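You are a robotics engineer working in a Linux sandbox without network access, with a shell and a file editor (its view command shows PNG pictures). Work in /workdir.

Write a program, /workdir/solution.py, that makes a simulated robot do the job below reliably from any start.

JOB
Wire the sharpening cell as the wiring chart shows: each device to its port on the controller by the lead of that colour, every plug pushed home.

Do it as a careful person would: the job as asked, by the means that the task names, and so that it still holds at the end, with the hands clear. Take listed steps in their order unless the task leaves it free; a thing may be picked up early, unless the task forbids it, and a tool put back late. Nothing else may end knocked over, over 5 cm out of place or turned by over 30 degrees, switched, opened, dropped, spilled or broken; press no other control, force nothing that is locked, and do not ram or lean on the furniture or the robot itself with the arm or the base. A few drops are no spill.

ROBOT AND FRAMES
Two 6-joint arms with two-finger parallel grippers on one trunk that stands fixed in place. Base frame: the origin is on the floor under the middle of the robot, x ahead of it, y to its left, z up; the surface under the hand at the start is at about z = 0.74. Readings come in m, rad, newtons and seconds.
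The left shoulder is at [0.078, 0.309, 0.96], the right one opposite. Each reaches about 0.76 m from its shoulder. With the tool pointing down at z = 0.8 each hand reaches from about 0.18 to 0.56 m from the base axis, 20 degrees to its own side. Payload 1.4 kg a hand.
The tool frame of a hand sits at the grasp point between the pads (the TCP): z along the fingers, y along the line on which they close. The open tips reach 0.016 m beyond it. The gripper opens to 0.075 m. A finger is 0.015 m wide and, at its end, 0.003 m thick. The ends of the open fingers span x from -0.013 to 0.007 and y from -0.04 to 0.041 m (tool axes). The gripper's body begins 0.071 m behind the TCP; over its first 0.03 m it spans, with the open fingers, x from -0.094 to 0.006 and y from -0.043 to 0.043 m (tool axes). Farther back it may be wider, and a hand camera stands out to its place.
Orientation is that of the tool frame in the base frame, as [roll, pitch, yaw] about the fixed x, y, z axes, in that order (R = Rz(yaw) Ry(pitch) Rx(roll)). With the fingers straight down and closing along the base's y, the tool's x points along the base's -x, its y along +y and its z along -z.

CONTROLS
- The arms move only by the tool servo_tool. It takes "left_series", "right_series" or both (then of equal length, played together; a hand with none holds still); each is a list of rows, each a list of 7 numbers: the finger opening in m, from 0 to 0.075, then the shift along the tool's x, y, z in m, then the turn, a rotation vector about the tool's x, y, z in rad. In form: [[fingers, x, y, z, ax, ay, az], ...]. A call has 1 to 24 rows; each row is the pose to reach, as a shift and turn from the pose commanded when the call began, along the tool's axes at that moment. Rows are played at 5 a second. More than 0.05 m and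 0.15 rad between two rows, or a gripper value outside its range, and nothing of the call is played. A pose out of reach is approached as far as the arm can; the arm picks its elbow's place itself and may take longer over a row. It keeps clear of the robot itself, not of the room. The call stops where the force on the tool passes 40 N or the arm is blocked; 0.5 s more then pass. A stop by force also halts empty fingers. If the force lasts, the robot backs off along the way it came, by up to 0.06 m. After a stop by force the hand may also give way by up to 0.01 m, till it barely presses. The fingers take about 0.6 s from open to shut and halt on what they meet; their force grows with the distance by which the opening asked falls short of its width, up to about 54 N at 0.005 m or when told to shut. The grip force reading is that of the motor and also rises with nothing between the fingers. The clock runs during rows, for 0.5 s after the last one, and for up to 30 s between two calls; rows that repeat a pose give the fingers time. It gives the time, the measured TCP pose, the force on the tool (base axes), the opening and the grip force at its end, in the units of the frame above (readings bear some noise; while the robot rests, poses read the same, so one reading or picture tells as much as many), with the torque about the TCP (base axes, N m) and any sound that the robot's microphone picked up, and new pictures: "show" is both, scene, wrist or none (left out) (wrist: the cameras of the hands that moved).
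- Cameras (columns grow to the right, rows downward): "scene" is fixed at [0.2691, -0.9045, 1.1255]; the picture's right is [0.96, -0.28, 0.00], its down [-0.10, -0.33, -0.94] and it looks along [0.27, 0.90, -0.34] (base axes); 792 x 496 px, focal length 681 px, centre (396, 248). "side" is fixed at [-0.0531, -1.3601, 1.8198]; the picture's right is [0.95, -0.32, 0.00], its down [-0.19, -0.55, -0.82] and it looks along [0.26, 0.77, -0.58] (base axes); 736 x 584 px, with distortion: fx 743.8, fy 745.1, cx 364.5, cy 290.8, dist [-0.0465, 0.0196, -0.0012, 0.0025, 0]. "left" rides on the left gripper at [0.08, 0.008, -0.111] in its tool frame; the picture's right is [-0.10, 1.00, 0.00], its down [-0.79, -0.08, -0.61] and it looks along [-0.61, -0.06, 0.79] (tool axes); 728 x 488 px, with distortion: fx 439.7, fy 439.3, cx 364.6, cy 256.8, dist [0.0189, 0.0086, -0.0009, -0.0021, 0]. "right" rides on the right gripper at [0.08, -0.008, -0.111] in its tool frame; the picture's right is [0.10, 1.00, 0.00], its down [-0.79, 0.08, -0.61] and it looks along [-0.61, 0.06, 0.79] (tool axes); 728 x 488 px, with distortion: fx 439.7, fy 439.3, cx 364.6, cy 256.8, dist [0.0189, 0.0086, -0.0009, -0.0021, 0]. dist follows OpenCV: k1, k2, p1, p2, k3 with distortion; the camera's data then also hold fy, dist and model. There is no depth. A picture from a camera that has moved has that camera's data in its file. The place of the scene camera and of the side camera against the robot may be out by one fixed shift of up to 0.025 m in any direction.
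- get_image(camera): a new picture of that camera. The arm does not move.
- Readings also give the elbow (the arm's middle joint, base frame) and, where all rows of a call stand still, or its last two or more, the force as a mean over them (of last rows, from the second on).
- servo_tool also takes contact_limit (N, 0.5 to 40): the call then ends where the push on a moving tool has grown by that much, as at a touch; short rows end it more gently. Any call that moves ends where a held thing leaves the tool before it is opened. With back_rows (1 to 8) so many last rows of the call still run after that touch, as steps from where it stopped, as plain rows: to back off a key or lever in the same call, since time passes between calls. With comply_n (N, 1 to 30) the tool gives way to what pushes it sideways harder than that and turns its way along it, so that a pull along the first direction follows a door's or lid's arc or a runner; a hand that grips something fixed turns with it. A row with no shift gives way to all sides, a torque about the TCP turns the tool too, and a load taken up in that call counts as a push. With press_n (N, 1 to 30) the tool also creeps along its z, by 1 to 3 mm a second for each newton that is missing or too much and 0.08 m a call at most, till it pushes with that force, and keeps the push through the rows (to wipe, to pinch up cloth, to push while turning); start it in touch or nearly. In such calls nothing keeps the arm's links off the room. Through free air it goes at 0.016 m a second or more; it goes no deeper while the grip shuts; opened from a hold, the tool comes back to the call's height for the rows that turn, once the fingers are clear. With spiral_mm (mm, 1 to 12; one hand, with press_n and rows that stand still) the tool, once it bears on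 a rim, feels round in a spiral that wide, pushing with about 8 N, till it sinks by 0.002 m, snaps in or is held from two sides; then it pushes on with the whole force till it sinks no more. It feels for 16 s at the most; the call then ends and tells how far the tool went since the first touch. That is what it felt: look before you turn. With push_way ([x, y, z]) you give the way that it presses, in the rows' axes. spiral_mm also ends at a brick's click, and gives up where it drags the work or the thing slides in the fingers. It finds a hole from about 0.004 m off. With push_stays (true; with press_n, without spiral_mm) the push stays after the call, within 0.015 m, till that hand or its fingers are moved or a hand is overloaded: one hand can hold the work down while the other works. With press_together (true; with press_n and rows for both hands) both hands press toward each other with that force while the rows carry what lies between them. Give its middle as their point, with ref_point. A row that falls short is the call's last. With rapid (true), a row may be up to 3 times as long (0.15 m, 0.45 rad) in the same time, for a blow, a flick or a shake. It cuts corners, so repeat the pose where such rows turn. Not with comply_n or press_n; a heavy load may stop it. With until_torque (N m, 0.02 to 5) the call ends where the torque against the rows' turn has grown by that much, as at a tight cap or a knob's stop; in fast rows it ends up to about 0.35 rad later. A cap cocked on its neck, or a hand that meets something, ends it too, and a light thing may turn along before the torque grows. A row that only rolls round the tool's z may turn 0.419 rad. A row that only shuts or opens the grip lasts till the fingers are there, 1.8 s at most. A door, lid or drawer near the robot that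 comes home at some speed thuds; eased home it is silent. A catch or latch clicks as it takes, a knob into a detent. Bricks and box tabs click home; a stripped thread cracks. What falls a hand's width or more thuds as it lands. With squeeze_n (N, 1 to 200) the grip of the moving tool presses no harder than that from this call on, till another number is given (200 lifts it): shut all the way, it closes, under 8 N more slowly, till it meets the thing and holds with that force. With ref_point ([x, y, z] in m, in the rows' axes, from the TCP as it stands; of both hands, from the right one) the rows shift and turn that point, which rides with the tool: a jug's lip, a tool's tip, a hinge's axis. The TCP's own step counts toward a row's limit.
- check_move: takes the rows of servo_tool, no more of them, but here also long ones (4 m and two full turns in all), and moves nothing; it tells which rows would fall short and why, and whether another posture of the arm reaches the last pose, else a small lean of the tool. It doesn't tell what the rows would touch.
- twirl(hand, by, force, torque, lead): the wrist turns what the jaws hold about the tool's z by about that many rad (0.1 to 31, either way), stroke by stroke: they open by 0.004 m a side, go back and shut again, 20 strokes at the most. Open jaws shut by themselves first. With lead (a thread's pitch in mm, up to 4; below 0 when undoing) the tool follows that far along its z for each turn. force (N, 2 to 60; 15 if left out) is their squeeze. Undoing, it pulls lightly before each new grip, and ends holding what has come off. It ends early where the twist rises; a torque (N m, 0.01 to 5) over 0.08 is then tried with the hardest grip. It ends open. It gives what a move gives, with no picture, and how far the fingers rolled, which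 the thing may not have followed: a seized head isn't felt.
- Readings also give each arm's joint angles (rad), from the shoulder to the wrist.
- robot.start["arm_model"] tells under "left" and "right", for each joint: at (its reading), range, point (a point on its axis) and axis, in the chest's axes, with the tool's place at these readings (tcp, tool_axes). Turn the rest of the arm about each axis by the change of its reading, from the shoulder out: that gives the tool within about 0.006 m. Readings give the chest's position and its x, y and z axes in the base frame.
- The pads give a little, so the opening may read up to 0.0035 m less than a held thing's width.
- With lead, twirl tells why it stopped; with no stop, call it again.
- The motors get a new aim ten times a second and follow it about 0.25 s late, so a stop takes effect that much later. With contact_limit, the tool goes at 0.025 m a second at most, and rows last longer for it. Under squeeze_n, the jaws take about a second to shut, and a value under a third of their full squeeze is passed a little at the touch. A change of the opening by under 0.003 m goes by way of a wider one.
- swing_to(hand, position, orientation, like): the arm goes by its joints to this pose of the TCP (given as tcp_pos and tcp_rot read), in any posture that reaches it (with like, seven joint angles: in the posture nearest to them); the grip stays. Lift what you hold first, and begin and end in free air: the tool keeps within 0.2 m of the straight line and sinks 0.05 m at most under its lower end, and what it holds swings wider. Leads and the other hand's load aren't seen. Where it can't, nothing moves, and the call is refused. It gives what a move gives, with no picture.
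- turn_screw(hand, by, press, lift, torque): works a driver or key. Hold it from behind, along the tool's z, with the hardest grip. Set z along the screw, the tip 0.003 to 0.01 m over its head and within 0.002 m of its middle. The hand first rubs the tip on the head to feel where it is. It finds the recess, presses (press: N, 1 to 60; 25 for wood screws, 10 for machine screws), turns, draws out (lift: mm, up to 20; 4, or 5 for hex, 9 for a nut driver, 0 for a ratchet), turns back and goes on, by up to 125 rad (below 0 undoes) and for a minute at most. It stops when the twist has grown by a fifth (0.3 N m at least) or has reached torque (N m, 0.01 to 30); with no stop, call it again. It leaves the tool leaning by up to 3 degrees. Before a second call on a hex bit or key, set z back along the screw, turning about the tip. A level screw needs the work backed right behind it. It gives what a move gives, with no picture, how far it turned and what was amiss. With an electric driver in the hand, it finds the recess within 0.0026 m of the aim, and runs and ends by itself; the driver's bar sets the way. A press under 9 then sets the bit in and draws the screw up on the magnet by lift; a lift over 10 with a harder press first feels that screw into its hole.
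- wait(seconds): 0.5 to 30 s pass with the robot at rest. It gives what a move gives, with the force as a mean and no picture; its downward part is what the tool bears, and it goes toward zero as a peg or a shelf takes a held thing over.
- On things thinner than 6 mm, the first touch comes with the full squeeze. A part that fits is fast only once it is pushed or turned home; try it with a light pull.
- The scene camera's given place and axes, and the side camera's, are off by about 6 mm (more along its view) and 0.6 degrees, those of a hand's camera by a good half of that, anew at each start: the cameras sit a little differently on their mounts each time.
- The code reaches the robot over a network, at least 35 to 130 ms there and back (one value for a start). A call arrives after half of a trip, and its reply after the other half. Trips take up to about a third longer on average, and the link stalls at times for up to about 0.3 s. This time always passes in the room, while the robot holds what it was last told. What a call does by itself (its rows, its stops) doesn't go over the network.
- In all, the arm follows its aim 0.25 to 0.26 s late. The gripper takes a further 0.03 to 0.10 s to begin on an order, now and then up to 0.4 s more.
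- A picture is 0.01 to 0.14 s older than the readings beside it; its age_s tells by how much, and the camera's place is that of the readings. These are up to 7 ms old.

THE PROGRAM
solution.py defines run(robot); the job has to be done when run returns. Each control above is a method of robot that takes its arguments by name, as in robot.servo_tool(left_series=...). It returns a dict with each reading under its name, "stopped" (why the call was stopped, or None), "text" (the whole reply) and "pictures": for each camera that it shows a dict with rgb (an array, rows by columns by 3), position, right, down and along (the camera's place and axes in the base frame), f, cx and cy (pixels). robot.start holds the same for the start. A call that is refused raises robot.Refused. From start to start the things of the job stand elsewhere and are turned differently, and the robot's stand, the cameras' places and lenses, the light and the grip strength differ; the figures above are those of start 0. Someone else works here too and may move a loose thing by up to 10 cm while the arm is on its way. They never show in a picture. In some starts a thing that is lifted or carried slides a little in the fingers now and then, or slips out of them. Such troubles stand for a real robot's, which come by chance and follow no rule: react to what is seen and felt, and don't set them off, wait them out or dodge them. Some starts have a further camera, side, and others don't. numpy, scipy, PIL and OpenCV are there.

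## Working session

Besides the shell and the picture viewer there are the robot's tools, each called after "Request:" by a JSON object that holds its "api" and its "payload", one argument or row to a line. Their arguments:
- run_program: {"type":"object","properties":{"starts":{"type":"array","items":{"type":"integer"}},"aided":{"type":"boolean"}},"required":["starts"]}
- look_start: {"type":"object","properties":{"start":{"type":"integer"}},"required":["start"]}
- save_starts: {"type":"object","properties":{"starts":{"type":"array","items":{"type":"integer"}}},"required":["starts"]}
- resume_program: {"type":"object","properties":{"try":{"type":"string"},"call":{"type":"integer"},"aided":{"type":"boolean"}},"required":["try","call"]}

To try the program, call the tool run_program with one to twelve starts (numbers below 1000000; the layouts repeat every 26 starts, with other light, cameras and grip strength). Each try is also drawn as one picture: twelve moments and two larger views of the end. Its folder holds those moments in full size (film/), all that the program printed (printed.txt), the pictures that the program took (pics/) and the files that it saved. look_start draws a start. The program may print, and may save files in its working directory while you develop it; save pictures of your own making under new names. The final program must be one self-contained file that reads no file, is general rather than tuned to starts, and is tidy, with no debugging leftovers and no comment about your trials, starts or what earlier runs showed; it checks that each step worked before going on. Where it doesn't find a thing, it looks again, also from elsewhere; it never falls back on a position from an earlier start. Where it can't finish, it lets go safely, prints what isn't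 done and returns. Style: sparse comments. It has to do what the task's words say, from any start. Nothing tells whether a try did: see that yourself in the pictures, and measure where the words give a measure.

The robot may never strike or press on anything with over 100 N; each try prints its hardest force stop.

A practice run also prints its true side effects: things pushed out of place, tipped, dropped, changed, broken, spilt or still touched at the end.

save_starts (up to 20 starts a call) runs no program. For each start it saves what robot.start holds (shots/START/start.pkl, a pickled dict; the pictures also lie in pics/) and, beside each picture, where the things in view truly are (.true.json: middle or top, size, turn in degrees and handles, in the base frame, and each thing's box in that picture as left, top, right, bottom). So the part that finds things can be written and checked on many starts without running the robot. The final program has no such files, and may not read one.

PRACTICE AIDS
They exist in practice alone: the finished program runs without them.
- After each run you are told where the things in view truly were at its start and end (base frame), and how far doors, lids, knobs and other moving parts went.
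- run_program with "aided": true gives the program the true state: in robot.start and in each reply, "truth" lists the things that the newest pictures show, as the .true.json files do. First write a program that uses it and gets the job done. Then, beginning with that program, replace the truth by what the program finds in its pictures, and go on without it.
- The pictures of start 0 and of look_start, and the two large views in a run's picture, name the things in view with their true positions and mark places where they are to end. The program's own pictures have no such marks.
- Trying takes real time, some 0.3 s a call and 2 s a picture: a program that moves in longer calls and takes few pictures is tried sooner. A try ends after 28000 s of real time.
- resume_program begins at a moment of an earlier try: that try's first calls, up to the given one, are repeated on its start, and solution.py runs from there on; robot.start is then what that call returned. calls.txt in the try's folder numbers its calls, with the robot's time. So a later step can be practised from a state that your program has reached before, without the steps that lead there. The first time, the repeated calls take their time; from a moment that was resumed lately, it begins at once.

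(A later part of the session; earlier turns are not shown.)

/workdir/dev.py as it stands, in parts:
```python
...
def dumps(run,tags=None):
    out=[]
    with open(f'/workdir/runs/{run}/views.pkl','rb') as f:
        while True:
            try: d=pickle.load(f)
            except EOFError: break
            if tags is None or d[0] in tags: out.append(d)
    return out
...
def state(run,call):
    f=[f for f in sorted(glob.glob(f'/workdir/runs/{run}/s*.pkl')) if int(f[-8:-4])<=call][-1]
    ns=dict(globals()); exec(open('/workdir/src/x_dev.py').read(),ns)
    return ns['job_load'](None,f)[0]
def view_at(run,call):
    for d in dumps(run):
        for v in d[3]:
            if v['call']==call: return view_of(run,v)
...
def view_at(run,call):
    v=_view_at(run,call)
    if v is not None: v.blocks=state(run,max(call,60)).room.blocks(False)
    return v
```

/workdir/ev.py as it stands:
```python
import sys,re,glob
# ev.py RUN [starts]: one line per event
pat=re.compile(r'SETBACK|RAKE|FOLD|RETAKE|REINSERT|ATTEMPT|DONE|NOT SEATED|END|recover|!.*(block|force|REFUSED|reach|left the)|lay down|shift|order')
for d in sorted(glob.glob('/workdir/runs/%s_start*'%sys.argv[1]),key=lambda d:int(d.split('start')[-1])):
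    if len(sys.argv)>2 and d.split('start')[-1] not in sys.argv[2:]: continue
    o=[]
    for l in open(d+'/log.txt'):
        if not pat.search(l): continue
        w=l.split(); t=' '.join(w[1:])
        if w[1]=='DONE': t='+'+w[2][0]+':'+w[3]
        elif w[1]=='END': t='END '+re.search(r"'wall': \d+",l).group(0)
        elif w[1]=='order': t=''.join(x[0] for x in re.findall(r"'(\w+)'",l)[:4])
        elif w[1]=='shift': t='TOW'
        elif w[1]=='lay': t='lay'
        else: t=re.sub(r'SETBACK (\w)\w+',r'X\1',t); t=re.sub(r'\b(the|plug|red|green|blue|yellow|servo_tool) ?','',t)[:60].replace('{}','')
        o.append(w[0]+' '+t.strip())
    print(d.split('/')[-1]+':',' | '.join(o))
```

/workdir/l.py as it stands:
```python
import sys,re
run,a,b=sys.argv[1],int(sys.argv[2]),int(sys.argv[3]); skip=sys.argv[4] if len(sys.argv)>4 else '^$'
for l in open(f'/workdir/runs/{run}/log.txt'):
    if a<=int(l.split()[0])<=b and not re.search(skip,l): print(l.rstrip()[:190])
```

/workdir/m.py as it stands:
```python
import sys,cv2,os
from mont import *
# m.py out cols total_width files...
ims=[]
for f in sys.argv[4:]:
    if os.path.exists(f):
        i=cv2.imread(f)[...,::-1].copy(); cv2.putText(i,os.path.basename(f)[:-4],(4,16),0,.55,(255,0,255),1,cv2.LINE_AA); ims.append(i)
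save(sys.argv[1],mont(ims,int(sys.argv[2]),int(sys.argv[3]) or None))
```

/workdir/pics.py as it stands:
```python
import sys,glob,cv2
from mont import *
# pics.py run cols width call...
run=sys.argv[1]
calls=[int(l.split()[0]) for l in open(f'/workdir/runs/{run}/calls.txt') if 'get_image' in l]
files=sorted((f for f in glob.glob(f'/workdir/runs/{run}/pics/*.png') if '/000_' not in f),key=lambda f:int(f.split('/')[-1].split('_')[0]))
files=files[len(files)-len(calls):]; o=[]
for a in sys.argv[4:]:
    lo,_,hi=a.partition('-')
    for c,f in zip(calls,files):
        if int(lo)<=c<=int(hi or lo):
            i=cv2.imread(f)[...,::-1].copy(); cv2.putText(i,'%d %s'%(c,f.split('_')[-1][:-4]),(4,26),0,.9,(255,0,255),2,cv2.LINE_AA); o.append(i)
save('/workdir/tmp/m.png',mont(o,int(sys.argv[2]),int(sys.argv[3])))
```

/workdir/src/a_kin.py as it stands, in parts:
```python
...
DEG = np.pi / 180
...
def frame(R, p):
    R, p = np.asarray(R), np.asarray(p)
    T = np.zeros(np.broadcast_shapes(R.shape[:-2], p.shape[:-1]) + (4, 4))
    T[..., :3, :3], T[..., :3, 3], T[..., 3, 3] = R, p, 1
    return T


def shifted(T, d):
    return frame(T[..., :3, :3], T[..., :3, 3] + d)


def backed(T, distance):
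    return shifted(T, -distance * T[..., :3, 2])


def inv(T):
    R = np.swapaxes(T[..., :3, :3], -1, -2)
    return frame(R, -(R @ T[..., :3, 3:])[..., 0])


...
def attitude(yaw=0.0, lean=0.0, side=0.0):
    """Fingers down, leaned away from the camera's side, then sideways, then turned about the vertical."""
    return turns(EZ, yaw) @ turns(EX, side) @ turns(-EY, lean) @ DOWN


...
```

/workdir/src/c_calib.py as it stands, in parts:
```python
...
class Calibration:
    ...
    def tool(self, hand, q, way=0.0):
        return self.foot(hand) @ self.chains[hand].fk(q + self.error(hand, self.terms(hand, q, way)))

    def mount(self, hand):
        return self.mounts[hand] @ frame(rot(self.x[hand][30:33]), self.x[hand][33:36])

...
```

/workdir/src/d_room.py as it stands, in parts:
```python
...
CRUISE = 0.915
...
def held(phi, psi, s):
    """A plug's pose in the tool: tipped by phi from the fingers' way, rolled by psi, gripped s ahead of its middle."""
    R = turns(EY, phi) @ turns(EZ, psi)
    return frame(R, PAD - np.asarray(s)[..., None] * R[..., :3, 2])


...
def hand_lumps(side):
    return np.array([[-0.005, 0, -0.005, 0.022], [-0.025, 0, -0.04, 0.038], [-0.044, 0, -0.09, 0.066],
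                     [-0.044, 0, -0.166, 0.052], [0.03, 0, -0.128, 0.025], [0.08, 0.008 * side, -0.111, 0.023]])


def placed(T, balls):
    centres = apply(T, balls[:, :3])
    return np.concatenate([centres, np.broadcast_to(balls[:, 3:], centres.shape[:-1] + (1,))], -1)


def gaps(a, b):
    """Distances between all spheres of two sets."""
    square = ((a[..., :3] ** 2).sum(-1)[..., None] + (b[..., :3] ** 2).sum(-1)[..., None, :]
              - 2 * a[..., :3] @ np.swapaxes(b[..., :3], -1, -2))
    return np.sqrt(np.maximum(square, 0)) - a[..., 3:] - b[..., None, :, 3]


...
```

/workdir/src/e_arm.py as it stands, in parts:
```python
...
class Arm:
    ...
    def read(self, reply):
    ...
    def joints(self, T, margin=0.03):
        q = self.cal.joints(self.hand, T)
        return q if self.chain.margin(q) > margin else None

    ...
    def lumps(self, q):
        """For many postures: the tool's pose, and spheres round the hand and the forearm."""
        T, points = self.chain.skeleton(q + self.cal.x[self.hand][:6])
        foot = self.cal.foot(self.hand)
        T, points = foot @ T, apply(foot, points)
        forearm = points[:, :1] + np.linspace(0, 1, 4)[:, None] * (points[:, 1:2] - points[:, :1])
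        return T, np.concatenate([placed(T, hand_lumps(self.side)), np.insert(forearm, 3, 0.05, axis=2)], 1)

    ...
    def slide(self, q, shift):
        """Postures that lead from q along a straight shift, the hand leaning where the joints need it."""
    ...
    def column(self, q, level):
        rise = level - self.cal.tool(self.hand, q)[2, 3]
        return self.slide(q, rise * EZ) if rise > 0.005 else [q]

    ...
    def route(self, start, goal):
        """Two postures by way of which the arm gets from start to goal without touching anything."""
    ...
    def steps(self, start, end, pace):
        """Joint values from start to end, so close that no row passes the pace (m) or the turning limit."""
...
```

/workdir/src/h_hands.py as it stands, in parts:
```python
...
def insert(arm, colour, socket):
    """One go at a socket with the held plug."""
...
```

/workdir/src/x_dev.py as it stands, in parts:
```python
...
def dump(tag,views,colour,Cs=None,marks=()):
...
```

```bash
cd /workdir && sed -n 60,162p src/a_kin.py && cat > tmp/r1.py <<'E'
from dev import *
import re
rows=[]
for d in sorted(glob.glob('runs/03[4-9]_start*')):
    run=d.split('/')[-1]
    try: D=dumps(run,('hand','take'))
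    except Exception: continue
    log=open(d+'/log.txt').read().split('\n')
    bad=[int(l.split()[0]) for l in log if 'meet the other' in l]
    if bad: print(run,bad)
    try: job=state(run,60)
    except Exception: continue
    last={}
    for i,(tag,c,_,vs) in enumerate(D):
        v=vs[0]
        if tag=='take' and D[i-1][0]=='take':
            g=last['left' if v['hand']=='right' else 'right']
            A={a.hand:a for a in job.arms}
            gv,tk=A[g['hand']],A[v['hand']]
            res=[]
            for bg,bt in ((0,-0.012),(0.03,-0.012),(0.065,-0.012),(0,0.04)):
                qa=gv.slide(g['q'],-bg*g['tool'][:3,2])[-1] if bg else g['q']; qb=tk.slide(v['q'],-bt*v['tool'][:3,2])[-1]
                a,b=gv.lumps(qa[None])[1],tk.lumps(qb[None])[1]
                dd=gaps(a,b)[0]; dd[:2,:2]=1; 
                fa=dd.copy(); fa[:6,:6]=1
                res.append((dd[2:6,2:6].min(),np.unravel_index(dd[2:6,2:6].argmin(),(4,4)),fa.min(),np.unravel_index(fa.argmin(),fa.shape)))
            rows.append((run,v['call'],g['hand'],any(0<b-v['call']<14 for b in bad),res))
        last[v['hand']]=v
pickle.dump(rows,open('tmp/r1.pkl','wb'))
print(len(rows))
for key in (lambda r:min(x[0] for x in r[4]),lambda r:min(x[2] for x in r[4])):
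    for r in sorted(rows,key=key)[:10]+[r for r in rows if r[3]]: print(r[:4],' '.join('%.0f%s/%.0f%s'%(x[0]*1e3,''.join(map(str,np.array(x[1])+2)),x[2]*1e3,'_%d%d'%x[3]) for x in r[4]))
    print()
E
PYTHONPATH=$PYTHONPATH:. python3 tmp/r1.py
```

```text
    return p @ np.swapaxes(T[..., :3, :3], -1, -2) + (T[..., None, :3, 3] if p.ndim > 1 else T[..., :3, 3])


def cheapest(options):
    return min(options, key=lambda option: option[0])


def squared(M):
    u, _, vt = np.linalg.svd(M)
    return u @ vt


def between(A, B, s):
    R = rot(s * rotvec(B[:3, :3] @ A[:3, :3].T)) @ A[:3, :3]
    return frame(R, A[:3, 3] + s * (B[:3, 3] - A[:3, 3]))


def apart(A, B):
    return norm(A[:3, 3] - B[:3, 3]), norm(rotvec(A[:3, :3] @ B[:3, :3].T))


def attitude(yaw=0.0, lean=0.0, side=0.0):
    """Fingers down, leaned away from the camera's side, then sideways, then turned about the vertical."""
    return turns(EZ, yaw) @ turns(EX, side) @ turns(-EY, lean) @ DOWN


class Chain:
    """Kinematics of one arm in the base frame."""

    def __init__(self, model, chest):
        self.q0 = np.array(model['at'])[JOINTS]
        self.lo, self.hi = np.array(model['range'])[JOINTS].T
        self.point = np.array(model['point'])[JOINTS] + chest
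        self.axis = np.array([unit(a) for a in np.array(model['axis'])[JOINTS]])
        self.T0 = frame(squared(np.array(model['tool_axes']).T), np.array(model['tcp']) + chest)
        self.square = np.array([0, 0, 1, 1, 1, 0]) * np.pi / 2
        T, p, a = self.links(self.square)
        self.signs = np.sign([a[0, 2], a[4, 0], a[5, 2]])
        self.foot = p[0, :2]
        wrist = np.array([p[5, 0], p[5, 1], p[4, 2]])
        self.wrist = apply(inv(T), wrist)
        self.drop = p[3, 2] - p[4, 2]
        self.shoulder = np.array([p[1, 0] - p[0, 0], p[1, 2]])
        self.upper, self.fore = norm(p[2] - p[1]), norm(p[3] - p[2])
        self.crook = np.arctan2(p[3, 0] - p[2, 0], p[3, 2] - p[2, 2])
        self.lo[2] = max(self.lo[2], np.pi / 2 - self.crook + 0.42)

    def links(self, q):
        R, p = np.eye(3), np.zeros(3)
        points, axes = np.zeros((6, 3)), np.zeros((6, 3))
        for i in range(6):
            points[i], axes[i] = R @ self.point[i] + p, R @ self.axis[i]
            R = R @ rot(self.axis[i] * (q[i] - self.q0[i]))
            p = points[i] - R @ self.point[i]
        return frame(R, p) @ self.T0, points, axes

    def fk(self, q):
        return self.links(q)[0]

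    def jacobian(self, q):
        T, points, axes = self.links(q)
        return T, np.vstack([np.cross(axes, T[:3, 3] - points).T, axes.T])

    def ik(self, T):
        """Elbow-up joint angles for one pose or many, limits unchecked; NaN beyond the arm's length."""
        w = apply(T, self.wrist)
        dx, dy = w[..., 0] - self.foot[0], w[..., 1] - self.foot[1]
        yaw = np.arctan2(dy, dx)
        M = turns(-EZ, yaw) @ T[..., :3, :3] @ DOWN
        pitch, side = np.arctan2(M[..., 0, 2], M[..., 2, 2]), np.arcsin(np.clip(-M[..., 1, 2], -1, 1))
        roll = np.arctan2(M[..., 1, 0], M[..., 1, 1])
        r = np.hypot(dx, dy) + self.drop * np.sin(pitch) - self.shoulder[0]
        z = w[..., 2] + self.drop * np.cos(pitch) - self.shoulder[1]
        c = (r * r + z * z - self.upper ** 2 - self.fore ** 2) / (2 * self.upper * self.fore)
        bend = np.arccos(np.where(np.abs(c) < 0.975, c, np.nan))
        lift = np.arctan2(r, z) - np.arctan2(self.fore * np.sin(bend), self.upper + self.fore * c)
        elbow = bend - self.crook
        s = self.signs
        return self.square + np.stack([s[0] * yaw, lift, elbow, pitch - lift - elbow, s[1] * side, s[2] * roll], -1)

    def skeleton(self, q):
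        """For many postures: the tool's pose, and the places of the elbow and the two wrist joints."""
        yaw, lift, elbow, pitch, side, roll = (q - self.square).T
        yaw, side, roll, pitch = yaw * self.signs[0], side * self.signs[1], roll * self.signs[2], pitch + lift + elbow
        angles = np.c_[lift, lift + elbow + self.crook, pitch]
        lengths = [self.upper, self.fore, -self.drop]
        r = self.shoulder[0] + np.cumsum(np.sin(angles) * lengths, 1)
        z = self.shoulder[1] + np.cumsum(np.cos(angles) * lengths, 1)
        points = np.stack([self.foot[0] + r * np.cos(yaw)[:, None], self.foot[1] + r * np.sin(yaw)[:, None], z], -1)
        R = turns(EZ, yaw) @ turns(EY, pitch) @ turns(EX, side) @ turns(EZ, roll) @ DOWN
        return frame(R, points[:, 2] - R @ self.wrist), points

    def margin(self, q):
        return np.nan_to_num(np.minimum(q - self.lo, self.hi - q).min(-1), nan=-1.0)

    def weight_torque(self, q):
        T, p, a = self.links(q)
        parts = [(1.3, (p[1] + p[2]) / 2, 1), (1.0, (p[2] + p[3]) / 2, 2), (1.2, apply(T, [-0.044, 0, -0.15]), 5)]
        tau = np.zeros(6)
        for mass, centre, last in parts:
            d = centre - p[:last + 1]
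            tau[:last + 1] += 9.8 * mass * (d[:, 0] * a[:last + 1, 1] - d[:, 1] * a[:last + 1, 0])
        return tau
037_start33 [778]
039_start39 [1187]
039_start41 [637, 640, 643]
039_start46 [546, 549, 551, 554, 556, 558, 561, 563, 565, 568, 570, 572, 575, 577, 579, 581, 584, 588, 591]
039_start56 [147]
429
('039_start41', 628, 'right', True) -1325/58_49 -1325/51_49 125/49_29 -152/79_89
('034_start17', 847, 'right', False) -952/92_59 1752/101_59 5052/118_59 1652/118_82
('034_start15', 376, 'left', False) -552/98_59 2352/106_59 5752/120_59 1652/143_59
('039_start39', 1638, 'left', False) -452/91_92 2352/114_92 5652/142_92 3352/126_92
('037_start36', 331, 'left', False) -452/92_59 2352/106_59 5652/126_59 2252/121_59
('037_start35', 839, 'left', False) -252/88_92 2652/112_92 5952/140_92 3252/122_92
('039_start39', 314, 'left', False) -152/100_59 2652/113_59 5952/133_59 2352/119_82
('039_start39', 1609, 'left', False) 152/77_59 2852/90_59 6152/111_59 1952/103_59
('039_start42', 151, 'left', False) 152/93_59 2852/105_59 6052/123_59 2652/124_82
('034_start14', 132, 'right', False) 252/91_59 3052/104_59 6252/125_59 2352/123_82
('039_start41', 628, 'right', True) -1325/58_49 -1325/51_49 125/49_29 -152/79_89

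('039_start41', 628, 'right', True) -1325/58_49 -1325/51_49 125/49_29 -152/79_89
('034_start22', 148, 'right', False) 652/84_79 3052/98_69 6052/108_69 3652/70_69
('034_start24', 971, 'right', False) 1825/80_79 2025/91_79 3125/94_69 4552/71_69
('039_start39', 1609, 'left', False) 152/77_59 2852/90_59 6152/111_59 1952/103_59
('037_start33', 142, 'right', False) 1352/82_59 4052/92_59 7352/109_59 3152/118_69
('039_start44', 1277, 'left', False) 1452/92_82 3852/110_72 6852/127_72 4752/84_72
('034_start20', 671, 'right', False) 1552/100_73 4052/115_73 7152/124_63 4452/88_72
('037_start35', 839, 'left', False) -252/88_92 2652/112_92 5952/140_92 3252/122_92
('034_start23', 321, 'right', False) 4025/89_29 5725/104_28 8225/122_28 7422/133_28
('034_start14', 132, 'right', False) 252/91_59 3052/104_59 6252/125_59 2352/123_82
('039_start41', 628, 'right', True) -1325/58_49 -1325/51_49 125/49_29 -152/79_89
```

```bash
cd /workdir && python3 l.py 039_start56 138 175 'hole|label|option|overlain|fit' | cut -c1-200;  python3 l.py 037_start33 772 780 'hole|label|option|overlain|fit' | cut -c1-200; cat > tmp/r2.py <<'E'
from dev import *
def body(sa,H,sb,G):
    out=[]
    for bg,bt in ((0,0),(0.02,0),(0.04,0),(0.065,0),(0,0.025),(0,0.05)):
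        d=gaps(placed(backed(np.eye(4),bg),hand_lumps(sa)),placed(backed(H@inv(G),bt),hand_lumps(sb)))
        d[:2,:2]=1
        out.append('%.0f_%d%d'%(d.min()*1e3,*np.unravel_index(d.argmin(),d.shape)))
    return out
H=shifted(held(99.4*DEG,-90*DEG,-0.0133),[0,0,0]); print(body(1,H,-1,held(-105*DEG,np.pi,0.011)))
H=held(99.4*DEG,-90*DEG,-0.0084); print(body(1,H,-1,held(-105*DEG,np.pi,0.011)))
H=held(91.2*DEG,-135*DEG,-0.0065); print(body(-1,H,1,held(-105*DEG,0,0.0115)))
job=state('039_start46',540); L,R=job.arms
v=view_at('039_start46',543); L.q=v.q
H=v.mount@v.fitted; P=v.tool@H; G=held(-105*DEG,np.pi,0.011)
print(body(1,H,-1,G))
q=R.joints(P@inv(G)); T=backed(P@inv(G),0.05)
for qq in R.column(R.joints(T),CRUISE)+[R.joints(backed(T,-0.02))]:
    d=gaps(L.lumps(L.q[None])[1],R.lumps(qq[None])[1])[0]; d[:2,:2]=1; print(d.min(),np.unravel_index(d.argmin(),d.shape))
E
PYTHONPATH=$PYTHONPATH:. python3 tmp/r2.py; sed -n 543,552p runs/039_start46/calls.txt
```

```text
 139 touch (0.177 0.395 0.475) load (0.000 0.000 0.000 0.000 0.000 0.000)
 140 shut right [phi 89.9 psi 180 s -7.9 off 0.5 y 0.1] 0.012 None
 142 in hand right [phi 89.9 psi 180 s -7.9 off 0.5 y 0.0] -> [phi 90.6 psi 180 s -7.2 off 0.7 y 0.1] 0.93 0.012 TRUE (-10.8 -2.2 -0.9) tilt 90 yaw -6.0
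 142 meet right 3.36 (0.347 -0.203 0.949) (-0.384 -0.923 0.010) [phi -105.0 psi -90 s 11.5 off 0.0 y 0.0] q2 1.58 1.26
 144 in hand right [phi 90.6 psi 180 s -7.2 off 0.7 y 0.1] -> [phi 90.6 psi 180 s -7.1 off 0.8 y 0.1] 0.93 0.012 TRUE (-8.7 -2.4 1.5) tilt 90 yaw -23.0
 147    ! servo_tool None {'left hand out of reach': 'row 8 (row 8: the arm would meet the other arm; short by 0.014 m and 0.087 rad)'}
 149 RETAKE the left arm was stopped on its way
 154 in hand right [phi 90.6 psi 180 s -7.1 off 0.8 y 0.1] -> [phi 90.6 psi 180 s -7.1 off 0.7 y 0.0] 0.93 0.012 TRUE (-8.5 -2.6 1.1) tilt 90 yaw -22.0
 154 meet right 4.49 (0.371 -0.155 0.921) (-0.823 0.316 0.471) [phi -165.0 psi 90 s 11.5 off 0.0 y 0.0] q2 1.57 1.87
 157 in hand right [phi 90.6 psi 180 s -7.1 off 0.7 y 0.0] -> [phi 90.6 psi -180 s -7.2 off 0.8 y -0.0] 0.85 0.012 TRUE (-11.3 -3.2 0.1) tilt 116 yaw -127.0
 162 take (2.4 0.9 2.6) 1.18 0.62 0.02609 TRUE (-9.8 -4.8 -2.8) tilt 116 yaw -127.0
 164 take (0.838 0.514 -0.889) 1.52 0.66 0.01724 TRUE (-11.0 -4.1 -3.4) tilt 116 yaw -127.0
 168 at (0.524 -0.140 0.683) giver moved 0.27 load (0.0 0.0 0.0 1.1 0.0 0.8)
 169 squeeze 10 -0.50
 170 squeeze 200 -0.90
 175 in hand: slid? 0.43 [phi -165.5 psi 90 s 12.9 off -1.2 y -0.4]
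 175 in hand left [phi -165.1 psi 90 s 12.3 off 0.4 y -0.0] -> [phi -165.0 psi 90 s 14.1 off -2.7 y -0.5] 0.79 0.012 TRUE (-8.9 -3.8 -2.6) tilt 117 yaw -126.0
 175 meet left 5.17 (0.301 -0.152 0.988) (-0.185 0.949 0.257) [phi 40.0 psi 180 s -5.5 off -0.0 y 0.0] q2 2.36 2.18
 773 in hand right [phi 100.0 psi -180 s -7.0 off -0.1 y 0.0] -> [phi 101.1 psi 180 s -7.8 off 1.2 y 0.2] 0.93 0.0119 TRUE (-1.5 -2.4 -2.7) tilt 91 yaw -24.0
 773 meet right 1.90 (0.360 -0.259 0.934) (-0.843 -0.525 0.118) [phi -120.0 psi -90 s 11.5 off -0.0 y 0.0] q2 1.56 1.28
 776 in hand right [phi 101.1 psi 180 s -7.8 off 1.2 y 0.2] -> [phi 101.1 psi 180 s -7.7 off 1.3 y 0.1] 0.93 0.0118 TRUE (0.7 -2.2 0.9) tilt 97 yaw 153.0
 778    ! servo_tool None {'left hand out of reach': 'row 11 (row 11: the arm would meet the other arm; short by 0.011 m and 0.035 rad)'}
 780 RETAKE the left arm was stopped on its way
['35_20', '43_02', '47_02', '57_02', '43_20', '55_20']
['33_20', '40_02', '44_02', '54_02', '41_20', '52_20']
['1_52', '5_25', '11_25', '23_25', '6_52', '18_52']
['32_20', '42_02', '46_02', '54_02', '40_20', '52_20']
0.046828165600276854 (np.int64(2), np.int64(0))
0.03559390770345148 (np.int64(2), np.int64(0))
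543 801.3 s get_image
544 806.2 s servo_tool
545 810.0 s servo_tool
546 811.0 s servo_tool
547 812.0 s swing_to
548 813.2 s servo_tool
549 814.0 s servo_tool
550 815.0 s swing_to
551 816.3 s servo_tool
552 817.3 s swing_to
```

```bash
cd /workdir && cat > tmp/r3.py <<'E'
from dev import *
import re
def upper(arm,q):
    T,l=arm.lumps(q[None]); sh=np.r_[arm.chain.foot,arm.chain.shoulder[1]]
    return np.insert(sh+np.linspace(0,1,6)[:,None]*(l[0,-4,:3]-sh),3,0.05,axis=1)[None]
def rep(gv,qa,tk,qb):
    a,b=gv.lumps(qa[None])[1],tk.lumps(qb[None])[1]
    o=[]
    for d in (gaps(a,b)[0],gaps(upper(gv,qa),b)[0],gaps(a,upper(tk,qb))[0]):
        if not o: d[:2,:2]=1
        o.append((round(d.min()*1e3),'%d%d'%np.unravel_index(d.argmin(),d.shape)))
    return o
for run,call,G in (('039_start46',543,held(-105*DEG,np.pi,0.011)),('039_start56',144,held(-105*DEG,-np.pi/2,0.0115)),('037_start33',776,held(-120*DEG,-np.pi/2,0.0115))):
    job=state(run,call); v=[d[3][0] for d in dumps(run,('hand',)) if d[3][0]['call']==call][0]
    A={a.hand:a for a in job.arms}; gv=A[v['hand']]; tk=gv.other; gv.q=v['q']; gv.plug=H=v['mount']@v['fitted']; P=v['tool']@H
    tk.q=tk.joints(frame(attitude(0, 25 * DEG), [0.3, 0.36 * tk.side, 1.04])); tk.opening=.036
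    T=backed(P@inv(G),0.05); q=tk.joints(T)
    up,down=tk.column(tk.q,CRUISE),tk.column(q,CRUISE)[::-1]
    path=up+tk.route(up[-1],down[0])+down
    print(run,'giver q',gv.q,'taker q',q, 'T',T[:3,3])
    qs=[x for a,b in zip(path,path[1:]) for x in tk.steps(a,b,0.035)]
    for i,x in list(enumerate(qs))[-9:]: print(i,tk.cal.tool(tk.hand,x)[:3,3],rep(gv,gv.q,tk,x))
    print('at',rep(gv,gv.q,tk,tk.joints(P@inv(G))))
E
PYTHONPATH=$PYTHONPATH:. python3 tmp/r3.py; ls runs/039_start46/film | head -20
```

```text
039_start46 giver q [ 0.169  0.326  1.537  1.197  1.011 -0.915] taker q [ 1.384  0.889  1.303 -0.023  2.72  -1.284] T [0.319 0.194 0.961]
24 [ 0.323 -0.002  0.929] [(117, '02'), (133, '39'), (339, '65')]
25 [0.328 0.028 0.929] [(99, '02'), (122, '39'), (330, '65')]
26 [0.332 0.057 0.931] [(85, '02'), (108, '23'), (321, '65')]
27 [0.333 0.085 0.934] [(75, '02'), (90, '23'), (312, '65')]
28 [0.334 0.111 0.939] [(69, '02'), (73, '23'), (304, '65')]
29 [0.332 0.135 0.944] [(61, '20'), (57, '23'), (297, '65')]
30 [0.329 0.157 0.949] [(52, '20'), (40, '13'), (290, '65')]
31 [0.324 0.177 0.955] [(47, '20'), (23, '13'), (284, '65')]
32 [0.319 0.194 0.962] [(47, '20'), (7, '13'), (279, '65')]
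at [(23, '20'), (38, '23'), (270, '65')]
039_start56 giver q [ 0.429  0.291  1.562  1.281  1.562 -0.705] taker q [ 1.472  1.006  1.334 -0.659  2.947 -1.408] T [ 0.285 -0.208  0.952]
30 [ 0.229 -0.035  0.969] [(118, '20'), (140, '22'), (381, '85')]
31 [ 0.235 -0.069  0.976] [(94, '20'), (108, '22'), (357, '75')]
32 [ 0.242 -0.099  0.98 ] [(74, '20'), (79, '22'), (333, '75')]
33 [ 0.249 -0.126  0.982] [(60, '20'), (55, '22'), (310, '75')]
34 [ 0.256 -0.15   0.982] [(52, '20'), (36, '12'), (288, '75')]
35 [ 0.264 -0.17   0.978] [(48, '20'), (21, '13'), (269, '75')]
36 [ 0.271 -0.186  0.972] [(48, '20'), (2, '13'), (254, '75')]
37 [ 0.278 -0.199  0.964] [(52, '20'), (-11, '13'), (241, '75')]
38 [ 0.285 -0.208  0.952] [(58, '20'), (-15, '13'), (233, '75')]
at [(38, '20'), (13, '13'), (219, '25')]
037_start33 giver q [ 0.101  0.356  1.557  1.276  1.374 -0.468] taker q [ 1.44   0.839  1.468 -0.392  2.492 -1.321] T [ 0.3   -0.238  0.948]
18 [ 0.403 -0.047  0.992] [(77, '22'), (190, '43'), (415, '65')]
19 [ 0.379 -0.07   0.987] [(71, '22'), (165, '43'), (409, '65')]
20 [ 0.352 -0.09   0.983] [(74, '22'), (141, '32'), (402, '65')]
21 [ 0.324 -0.108  0.978] [(82, '21'), (114, '32'), (397, '65')]
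22 [ 0.326 -0.14   0.976] [(63, '21'), (92, '32'), (372, '65')]
23 [ 0.325 -0.169  0.972] [(49, '20'), (72, '22'), (348, '65')]
24 [ 0.32  -0.196  0.966] [(43, '20'), (50, '23'), (326, '65')]
25 [ 0.311 -0.219  0.958] [(47, '20'), (31, '23'), (307, '65')]
26 [ 0.3   -0.238  0.948] [(59, '20'), (11, '13'), (292, '65')]
at [(35, '20'), (25, '13'), (277, '65')]
00_0s.png
01_59s.png
02_144s.png
03_224s.png
04_353s.png
05_665s.png
06_821s.png
07_1129s.png
08_1391s.png
09_1714s.png
10_2338s.png
11_2474s.png
```

```bash
cd /workdir && python3 l.py 039_start39 1145 1195 'hole|label|option|overlain|fit' | cut -c1-170; echo; python3 l.py 039_start39 1490 1560 'hole|label|option|overlain|fit' | cut -c1-200;  python3 ev.py 039 39 | cut -c1500-4000
```

```text
1146 find red 0 left [] 3 TRUE [0.502, -0.239, 0.746] t90 y86.0 z[0.74, 0.753] [0.406, -0.086, 0.787] t4 y-106.0 z[0.763, 0.811]
1148 find red 1 left [] 4 TRUE [0.502, -0.239, 0.746] t90 y86.0 z[0.74, 0.753] [0.406, -0.086, 0.787] t4 y-106.0 z[0.763, 0.811]
1150 find red 2 left [] 5 TRUE [0.502, -0.239, 0.746] t90 y86.0 z[0.74, 0.753] [0.406, -0.086, 0.787] t4 y-106.0 z[0.763, 0.811]
1151    ! servo_tool None {'heard': 'thud'}
1152 find red 3 left [] 5 TRUE [0.502, -0.239, 0.746] t90 y86.0 z[0.74, 0.753] [0.406, -0.086, 0.787] t4 y-106.0 z[0.763, 0.811]
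1153    ! servo_tool None {'left hand out of reach': "row 13 (row 13: the arm would meet the robot's body; short by 0.005 m and 0.087 rad)"}
1155 ATTEMPT failed the left arm was stopped on its way
1157 find red 4 left [] 5 TRUE [0.502, -0.239, 0.746] t90 y86.0 z[0.74, 0.753] [0.406, -0.086, 0.787] t4 y-106.0 z[0.763, 0.811]
1158    ! servo_tool None {'left hand out of reach': "row 10 (row 10: the arm would meet the robot's body; short by 0.004 m and 0.017 rad)"}
1160 ATTEMPT failed the left arm was stopped on its way
1162 find red 5 left [] 7 TRUE [0.502, -0.239, 0.746] t90 y86.0 z[0.74, 0.753] [0.406, -0.086, 0.787] t4 y-106.0 z[0.763, 0.811]
1164 find red 6 left [] 8 TRUE [0.502, -0.239, 0.746] t90 y86.0 z[0.74, 0.753] [0.406, -0.086, 0.787] t4 y-106.0 z[0.763, 0.811]
1167 find red 7 left [] 8 TRUE [0.502, -0.239, 0.746] t90 y86.0 z[0.74, 0.753] [0.406, -0.086, 0.787] t4 y-106.0 z[0.763, 0.811]
1169    ! servo_tool None {'left hand out of reach': "row 3 (row 3: the arm would meet the robot's body; short by 0.003 m and 0.105 rad)"}
1171 ATTEMPT failed the left arm was stopped on its way
1174 find red 8 left [] 12 TRUE [0.502, -0.239, 0.746] t90 y86.0 z[0.74, 0.753] [0.406, -0.086, 0.787] t4 y-106.0 z[0.763, 0.811]
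1175    ! servo_tool None {'left hand out of reach': "row 8 (row 8: the arm would meet the robot's body; short by 0.011 m and 0.105 rad)"}
1176    ! REFUSED swing_to it found no way there; nothing moved
1177 ATTEMPT failed the left arm was stopped on its way
1179 find red 9 left [] 14 TRUE [0.502, -0.239, 0.746] t90 y86.0 z[0.74, 0.753] [0.406, -0.086, 0.787] t4 y-106.0 z[0.763, 0.811]
1181 find red 10 left [] 18 TRUE [0.502, -0.239, 0.746] t90 y86.0 z[0.74, 0.753] [0.406, -0.086, 0.787] t4 y-106.0 z[0.763, 0.811]
1182    ! servo_tool None {'left hand out of reach': "row 15 (row 15: the arm would meet the robot's body; short by 0.005 m and 0.052 rad)"}
1184 ATTEMPT failed the left arm was stopped on its way
1187    ! servo_tool None {'right hand out of reac': 'row 14 (row 14: the arm would meet the other arm; short by 0.016 m and 0.017 rad)'}
1188    ! REFUSED swing_to it found no way there; nothing moved
1189 ATTEMPT failed the right arm was stopped on its way
1193 find red 11 left [] 22 TRUE [0.502, -0.239, 0.746] t90 y86.0 z[0.74, 0.753] [0.406, -0.086, 0.787] t4 y-106.0 z[0.763, 0.811]
1193 SETBACK red no loose red plug is in sight

1490 in hand right [phi -77.1 psi 0 s -1.8 off 2.8 y -0.3] -> [phi -77.2 psi 0 s -1.8 off 2.7 y -0.1] 0.89 0.0122 TRUE (-4.0 -10.5 4.5) tilt 123 yaw -13.0
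1490 SETBACK red the hands cannot pass the red plug
1490 lay down (0.546 -0.052 0.758) 1.37
1501 find red 0 right [] 3 TRUE [0.405, -0.085, 0.784] t0 y109.0 z[0.761, 0.807] [0.451, -0.124, 0.755] t55 y-72.0 z[0.735, 0.775]
1503 find red 1 right ['(0.451 -0.124 0.754)'] 3 TRUE [0.405, -0.085, 0.784] t0 y109.0 z[0.761, 0.807] [0.451, -0.124, 0.755] t55 y-72.0 z[0.735, 0.775]
1503 plan red relay 20.38 (0.451 -0.124 0.754) (0.736 0.399 -0.547) right rear
1503 aim 13.29 [phi -40.0 psi 42 s -7.5 off 0.0 y -3.3] skew -26.00 tilt -7.48 q2 1.68
1506   again 0.75 (0.449 -0.128 0.759) (0.730 0.392 -0.560) (-0.813 0.157)
1506 aim 11.49 [phi -50.0 psi 27 s -7.5 off 0.0 y -3.3] skew -26.00 tilt 0.16 q2 1.41
1511 low (-9.4 2.8 1.0) 0.46 0.15 TRUE (-5.4 -2.5 0.9) tilt 59 yaw -109.0
1526 touch (2.9 -2.0 13.4) load (0.0 25.0 17.8 -60.0 -60.0 27.9)
1526 SETBACK red the fingers do not get down to the red plug
1529    ! servo_tool stopped in row 6 (right hand): the force on the tool passed its limit at 47 N (the readings are from after the stop); the commanded pose is now the measured one {}
1531 in recover: the right arm was stopped on its way
1535    ! servo_tool stopped in row 6 (right hand): the force on the tool passed its limit at 45 N (the readings are from after the stop); the commanded pose is now the measured one {}
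1537 in recover: the right arm was stopped on its way
1541    ! servo_tool stopped in row 6 (right hand): the force on the tool passed its limit at 46 N (the readings are from after the stop); the commanded pose is now the measured one {}
1543 in recover: the right arm was stopped on its way
1547    ! servo_tool stopped in row 6 (right hand): the force on the tool passed its limit at 47 N (the readings are from after the stop); the commanded pose is now the measured one {}
1549 in recover: the right arm was stopped on its way
1559 shift red (0.451 -0.124 0.754) 1107 601 8.50
nothing moved | 1189 ATTEMPT failed right arm was stopped on its way | 1193 Xr no loose is in sight | 1205 TOW | 1267 ATTEMPT failed something holds back | 1296 +r:MOTOR | 1347 Xr fingers do not get down to | 1360 TOW | 1392 Xr is no longer where it was | 1407 ! stopped in row 16 (left hand): arm was blocked; commanded | 1409 ATTEMPT failed left arm was stopped on its way | 1418 ! None {'left hand out of reach': "row 5 (row 5: arm would m | 1420 ATTEMPT failed left arm was stopped on its way | 1425 ! None {'left hand out of reach': "row 7 (row 7: arm would m | 1426 ! REFUSED swing_to it found no way re; nothing moved | 1427 ATTEMPT failed left arm was stopped on its way | 1431 Xr no loose is in sight | 1442 TOW | 1489 RETAKE has shifted in fingers | 1490 Xr hands cannot pass | 1490 lay | 1526 Xr fingers do not get down to | 1529 ! stopped in row 6 (right hand): force on tool passed its li | 1531 in recover: right arm was stopped on its way | 1535 ! stopped in row 6 (right hand): force on tool passed its li | 1537 in recover: right arm was stopped on its way | 1541 ! stopped in row 6 (right hand): force on tool passed its li | 1543 in recover: right arm was stopped on its way | 1547 ! stopped in row 6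 (right hand): force on tool passed its li | 1549 in recover: right arm was stopped on its way | 1559 TOW | 1614 RETAKE fingers caught more than | 1626 RETAKE other hand does not make out | 1690 +r:relay | 1712 END 'wall': 4315
```

```bash
cd /workdir && python3 pics.py 039_start39 3 560 1506 1511 1551 1553 1555 1557 && ls runs/039_start39/ | grep -E "d15[0-5]"; sed -n 1526,1552p runs/039_start39/calls.txt | tr '\n' ';'
```

```text
d1501_find.jpg
d1503_find.jpg
d1506_hover.jpg
d1511_low.jpg
d1553_tow.jpg
d1555_tow.jpg
d1557_tow.jpg
d1559_tow.jpg
1526 2352.5 s servo_tool;1527 2358.5 s servo_tool;1528 2360.3 s servo_tool;1529 2362.1 s servo_tool;1530 2362.9 s swing_to;1531 2363.7 s swing_to;1532 2365.3 s servo_tool;1533 2371.3 s servo_tool;1534 2372.9 s servo_tool;1535 2374.7 s servo_tool;1536 2375.5 s swing_to;1537 2376.3 s swing_to;1538 2377.9 s servo_tool;1539 2383.8 s servo_tool;1540 2385.5 s servo_tool;1541 2387.2 s servo_tool;1542 2388.0 s swing_to;1543 2388.8 s swing_to;1544 2390.4 s servo_tool;1545 2396.4 s servo_tool;1546 2398.0 s servo_tool;1547 2399.8 s servo_tool;1548 2400.6 s swing_to;1549 2401.4 s swing_to;1550 2403.0 s servo_tool;1551 2405.9 s servo_tool;1552 2407.4 s servo_tool;
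```

View /workdir/tmp/m.png

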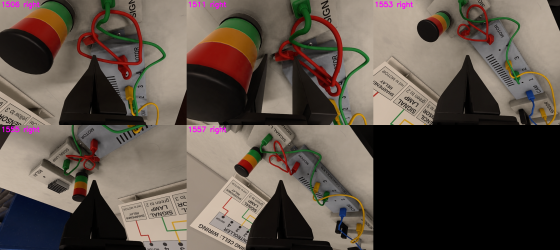

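```bash
cd /workdir && python3 l.py 039_start44 625 720 'label|option|overlain|fit|UP|hole' | cut -c1-250 ; python3 l.py 039_start44 1490 1515 'label|option|overlain|fit|UP|hole|lower' | cut -c1-200 | grep -E "insert|push|landed"
```

```text
 632 lower 1.4,-0.5,5.2 1.3,-0.2,5.0 1.5,-0.2,4.8 1.5,-0.2,4.5 1.7,-0.2,4.6 1.8,-0.2,4.6 1.8,-0.2,4.6 load (0.000 0.000 0.000 -0.219 0.000 0.000) TRUE (-4.1 -1.0 -3.4) tilt 0 yaw -1.0
 633 in hand left [phi 35.0 psi 90 s -8.9 off -0.3 y -0.2] -> [phi 35.0 psi 90 s -9.0 off -0.3 y -0.2] 0.93 0.0092 TRUE (-4.1 -1.0 -3.5) tilt 0 yaw -1.0
 643 lower -0.1,-0.1,4.8 1.2,0.1,4.7 -0.4,0.2,2.0 0.1,0.1,0.1 0.6,0.1,-1.0 0.1,0.2,-1.8 -1.3,0.3,-4.3 -1.0,0.1,-6.2 load (0.000 0.000 0.000 0.000 0.000 0.000) TRUE (-4.0 -1.3 -2.6) tilt 1 ya
 643 landed (-0.957 0.121 0.000) away (0.999 -0.040 -0.000)
 649    ! servo_tool None {'left hand out of reach': "row 1 (row 1: the arm would meet the robot's body; short by 0.003 m and 0.017 rad)"}
 653 push 4:-7.4 8:-8.3 11:-8.8 14:-9.7 17:-12.3 relaxed -6.89 False TRUE (-3.7 -1.3 -2.3) tilt 1 yaw 0.0
 664 lower 0.5,0.1,3.3 -0.2,0.1,2.7 1.0,-0.1,0.8 0.6,0.0,-0.3 -0.5,-0.0,-1.8 -1.5,-0.1,-3.7 -1.0,-0.2,-5.5 -0.9,-0.4,-7.0 load (0.000 0.000 0.000 0.000 0.000 0.000) TRUE (-4.3 -2.0 -2.4) til
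 664 landed (0.678 -0.438 0.000) away (0.999 -0.040 -0.000)
 670    ! servo_tool None {'left hand out of reach': "row 2 (row 2: the arm would meet the robot's body; short by 0.003 m and 0.017 rad)"}
 674 push 4:-7.6 8:-8.5 11:-9.1 14:-9.8 17:-13.8 relaxed -6.90 False TRUE (-3.3 -1.5 -2.3) tilt 1 yaw -1.0
 687 lower 0.6,-0.2,4.0 0.5,-0.2,2.9 -0.4,-0.1,1.3 -0.2,-0.1,-0.8 0.1,-0.2,-2.7 1.9,-0.3,-3.4 0.9,-0.1,-5.2 -0.4,0.0,-7.2 load (0.000 0.000 0.000 0.000 0.000 0.000) TRUE (-4.4 -1.8 -2.6) til
 687 landed (0.7 1.8 0.0) away (0.999 -0.040 -0.000)
 695 push 4:-7.7 8:-8.2 11:-9.0 14:-9.9 17:-13.3 20:-15.4 relaxed -7.77 False TRUE (-4.1 -2.0 -3.2) tilt 1 yaw -1.0
 708 lower -0.3,0.1,5.2 1.0,0.2,4.9 0.2,0.0,3.5 -0.9,-0.2,1.5 1.1,-0.3,0.9 0.2,-0.1,-1.1 -0.3,-0.1,-2.8 0.6,-0.2,-3.6 0.7,0.1,-3.8 -1.1,0.4,-6.9 load (0.000 0.000 0.000 0.000 0.000 0.000) TR
 708 landed (-1.9 -1.1 0.0) away (0.999 -0.040 -0.000)
 714    ! servo_tool None {'left hand out of reach': "row 1 (row 1: the arm would meet the robot's body; short by 0.004 m and 0.017 rad)"}
 718 push 4:-7.6 8:-8.3 11:-8.9 14:-9.8 17:-11.8 relaxed -6.76 False TRUE (-3.8 -1.6 -2.2) tilt 1 yaw -1.0
 718 ATTEMPT failed the blue plug did not go into camera
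 720 in hand left [phi 35.0 psi 90 s -9.0 off -0.3 y -0.2] -> [phi 35.0 psi 90 s -9.0 off -0.3 y -0.2] 0.93 0.0092 TRUE (-3.8 -1.4 -2.2) tilt 1 yaw -1.0
 720 insert blue camera left 4.76 q2 2.50
1497 landed (-2.6 0.3 0.0) away (0.999 -0.033 -0.000)
1502 push 4:-4.3 8:-8.8 relaxed -8.62 True TRUE (-9.1 -1.4 -0.0) tilt 1 yaw -180.0
```

```bash
cd /workdir && python3 l.py 039_start42 158 280 'label|option|overlain|fit|UP|hole' | cut -c1-250; ls runs/039_start42 | grep -E "d0(1[6-9]|2|3[0-8]).*(socket)"
```

```text
 161 in hand right [phi 30.3 psi 90 s -7.2 off 0.5 y 0.0] -> [phi 30.2 psi 90 s -8.3 off -1.6 y 0.3] 0.93 0.0119 TRUE (1.9 1.6 2.0) tilt 97 yaw -123.0
 161 insert green lamp right 0.45 q2 2.25
 164 in hand right [phi 30.2 psi 90 s -8.3 off -1.6 y 0.3] -> [phi 30.2 psi 90 s -8.0 off -1.5 y 0.3] 0.94 0.0119 TRUE (5.2 -0.3 1.9) tilt 3 yaw 91.0
 178 lower -5.5,1.5,5.3 5.7,8.7,4.4 7.7,9.4,4.2 7.7,9.4,4.2 7.8,9.4,4.2 7.9,9.4,4.2 7.9,9.5,4.2 7.9,9.6,4.2 7.7,9.7,4.2 load (-4.8 17.8 0.0 -56.4 17.3 0.0) TRUE (2.9 -1.6 -1.3) tilt 1 yaw 91
 178 ATTEMPT failed something holds the green plug back
 180 in hand: slid? 0.52 [phi 30.2 psi 90 s -7.9 off -1.5 y 0.1]
 180 in hand: blurred 0.53 [phi 29.9 psi 90 s -7.6 off -2.1 y 0.1]
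 180 in hand right [phi 30.2 psi 90 s -8.0 off -1.5 y 0.3] -> [phi 30.2 psi 90 s -7.9 off -1.5 y 0.1] 0.50 0.0119 TRUE (2.6 -1.5 -0.0) tilt 2 yaw 91.0
 180 insert green lamp right 1.75 q2 2.25
 182 in hand right [phi 30.2 psi 90 s -7.9 off -1.5 y 0.1] -> [phi 30.2 psi 90 s -7.9 off -1.6 y 0.3] 0.92 0.0119 TRUE (1.3 0.9 -0.2) tilt 3 yaw 120.0
 189 lower -0.4,-1.2,3.1 -0.7,-0.6,2.5 -0.6,-0.4,2.4 -0.7,-0.4,2.4 -0.6,-0.4,2.4 -0.7,-0.4,2.4 load (0.000 0.000 0.000 0.000 0.000 0.000) TRUE (1.5 1.0 -1.1) tilt 3 yaw 119.0
 190 in hand right [phi 30.2 psi 90 s -7.9 off -1.6 y 0.3] -> [phi 30.1 psi 90 s -8.2 off -1.4 y 0.3] 0.93 0.0119 TRUE (1.6 1.1 -1.4) tilt 3 yaw 119.0
 203 lower -0.1,0.1,1.9 1.3,0.1,0.6 0.7,-0.1,-1.3 -0.2,0.3,-3.0 -0.1,0.1,-3.1 -0.1,0.1,-3.2 0.0,0.2,-3.3 load (0.000 0.000 0.000 0.000 0.000 0.000) TRUE (2.5 0.3 -0.7) tilt 3 yaw 120.0
 203 landed (0.007 0.201 0.000) away (0.833 0.553 -0.000)
 211 push 4:-3.8 8:-4.3 11:-4.7 14:-5.0 17:-5.8 20:-9.0 relaxed -3.37 False TRUE (2.4 0.0 -0.8) tilt 3 yaw 121.0
 228 lower 0.0,0.9,3.6 -0.7,-0.0,3.1 1.7,0.6,2.8 0.9,0.3,0.7 0.1,0.2,-0.6 0.7,0.3,-1.4 0.4,0.5,-1.7 -0.1,0.2,-3.0 -0.1,0.2,-3.2 -0.1,0.3,-3.2 -0.1,0.3,-3.2 load (0.000 0.000 0.000 0.000 0.00
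 228 landed (-1.1 -0.8 0.0) away (0.833 0.553 -0.000)
 236 push 4:-3.6 8:-4.2 11:-4.6 14:-4.8 17:-5.7 20:-8.9 relaxed -3.39 False TRUE (1.5 0.2 -0.8) tilt 3 yaw 121.0
 250 lower 0.5,-0.3,4.5 0.2,0.6,4.0 -0.1,0.1,2.9 1.0,0.4,1.8 1.2,0.5,1.9 0.4,0.3,0.5 0.4,0.2,0.2 0.2,0.2,-2.1 0.4,-0.0,-3.0 0.4,-0.0,-3.3 0.6,-0.0,-3.4 0.6,0.1,-3.6 load (0.000 0.000 0.000 0
 250 landed (2.2 0.4 0.0) away (0.833 0.553 -0.000)
 258 push 4:-3.9 8:-4.4 11:-5.1 14:-5.4 17:-5.9 20:-10.0 relaxed -3.50 False TRUE (2.0 0.6 -0.9) tilt 3 yaw 122.0
 267 lower -0.4,0.2,3.5 1.0,0.4,1.9 0.4,0.2,0.4 -0.0,-0.0,-0.4 -0.3,-0.2,-3.1 0.0,-0.0,-3.2 -0.0,-0.0,-3.3 0.1,-0.0,-3.3 load (0.000 0.000 0.000 0.000 0.000 0.000) TRUE (2.4 0.8 -0.7) tilt 3
 267 landed (0.2 -1.6 0.0) away (0.833 0.553 -0.000)
 275 push 4:-3.8 8:-4.3 11:-4.5 14:-4.8 17:-6.4 20:-9.0 relaxed -3.18 False TRUE (2.2 0.8 -0.6) tilt 3 yaw 121.0
 275 ATTEMPT failed the green plug did not go into lamp
 277 in hand right [phi 30.1 psi 90 s -8.2 off -1.4 y 0.3] -> [phi 30.1 psi 90 s -8.2 off -1.4 y 0.3] 0.93 0.0119 TRUE (2.1 0.7 -0.9) tilt 3 yaw 121.0
 277 insert green lamp right 1.97 q2 2.17
 280 in hand right [phi 30.1 psi 90 s -8.2 off -1.4 y 0.3] -> [phi 30.1 psi 90 s -8.2 off -1.4 y 0.3] 0.93 0.0119 TRUE (1.5 -2.7 -1.5) tilt 4 yaw 71.0
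d0190_socket.jpg
d0298_socket.jpg
```

```bash
cd /workdir && python3 l.py 039_start42 190 380 | grep -E "UP|insert" | cut -c1-80 | tr '\n' ';'; echo; python3 l.py 039_start44 630 910 | grep -E "UP|insert" | cut -c1-80 | tr '\n' ';'; echo; cat > tmp/r4.py <<'E'
import glob,re,collections
C=collections.defaultdict(lambda:[0,0])
for d in sorted(glob.glob('runs/03[3-9]_start*')):
    cur=None
    for l in open(d+'/log.txt'):
        w=l.split()
        if len(w)>3 and w[1]=='insert': cur=w[2:5]
        if len(w)>3 and w[1]=='push' and 'yaw' in w and cur[0]=='blue':
            C[(cur[1],cur[2],abs(round(float(w[-1])/90)*90))]['True' in w]+=1
for k in sorted(C): print(k,C[k])
E
python3 tmp/r4.py; python3 m.py tmp/m.png 4 1440 runs/039_start42/d0190_socket.jpg runs/039_start42/d0298_socket.jpg $(ls runs/039_start44/d0*socket.jpg | tail -3 | head -2)
```

```text
 277 insert green lamp right 1.97 q2 2.17;
 720 insert blue camera left 4.76 q2 2.50; 811 insert blue camera left 7.74 q2 2.51;Traceback (most recent call last):
  File "/workdir/tmp/r4.py", line 5, in <module>
    for l in open(d+'/log.txt'):
             ~~~~^^^^^^^^^^^^^^
FileNotFoundError: [Errno 2] No such file or directory: 'runs/035_start20/log.txt'
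```

View /workdir/tmp/m.png

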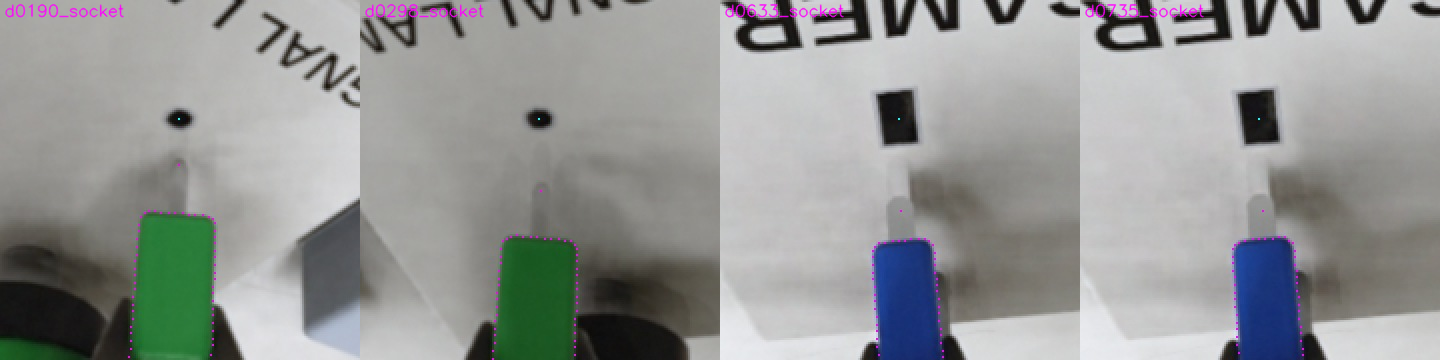

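```bash
cd /workdir && sed -i "s#glob.glob('runs/03\[3-9\]_start\*')#[f[:-8] for f in glob.glob('runs/0[23]?_start*/log.txt')]#" tmp/r4.py && python3 tmp/r4.py; grep -n "^PLUGS" -A3 src/*.py; ls runs/039_start44/film runs/039_start42/film | tr '\n' ' '; grep -E "^(649|811|907) " runs/039_start44/calls.txt;  grep -E "^(178|275|379) " runs/039_start42/calls.txt
```

```text
('CAM', 'left', 180) [3, 8]
('CAM', 'right', 0) [2, 4]
('CAM', 'right', 180) [34, 39]
('camera', 'left', 0) [32, 27]
('camera', 'left', 180) [14, 22]
src/b_vision.py:4:PLUGS = {'red': ((0.0065, 0.0065, 0.0135), 0.009, 0.00275), 'yellow': ((0.0065, 0.0065, 0.0135), 0.014, 0.00175),
src/b_vision.py-5-         'green': ((0.0065, 0.0065, 0.0135), 0.014, 0.00175), 'blue': ((0.005, 0.0085, 0.013), 0.01, 0.006)}
src/b_vision.py-6-BEVEL = 0.0018
src/b_vision.py-7-# Distances behind the body, and the radius of the cable's boot there.
runs/039_start42/film: 00_0s.png 01_59s.png 02_99s.png 03_157s.png 04_222s.png 05_346s.png 06_475s.png 07_688s.png 08_806s.png 09_995s.png 10_1164s.png 11_1386s.png  runs/039_start44/film: 00_0s.png 01_58s.png 02_126s.png 03_200s.png 04_313s.png 05_484s.png 06_740s.png 07_915s.png 08_1127s.png 09_1388s.png 10_1801s.png 11_2160s.png 649 951.3 s servo_tool
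811 1112.0 s get_image
907 1206.7 s get_image
178 272.8 s servo_tool
275 377.8 s servo_tool
379 488.0 s servo_tool
```

```bash
cd /workdir && python3 - <<'E'
import cv2,numpy as np
a=cv2.imread('runs/039_start42/film/05_346s.png'); b=cv2.imread('runs/039_start44/film/08_1127s.png'); print(a.shape)
cv2.imwrite('tmp/m.png',np.vstack([a,b]))
E
```

```text
(400, 640, 3)
```

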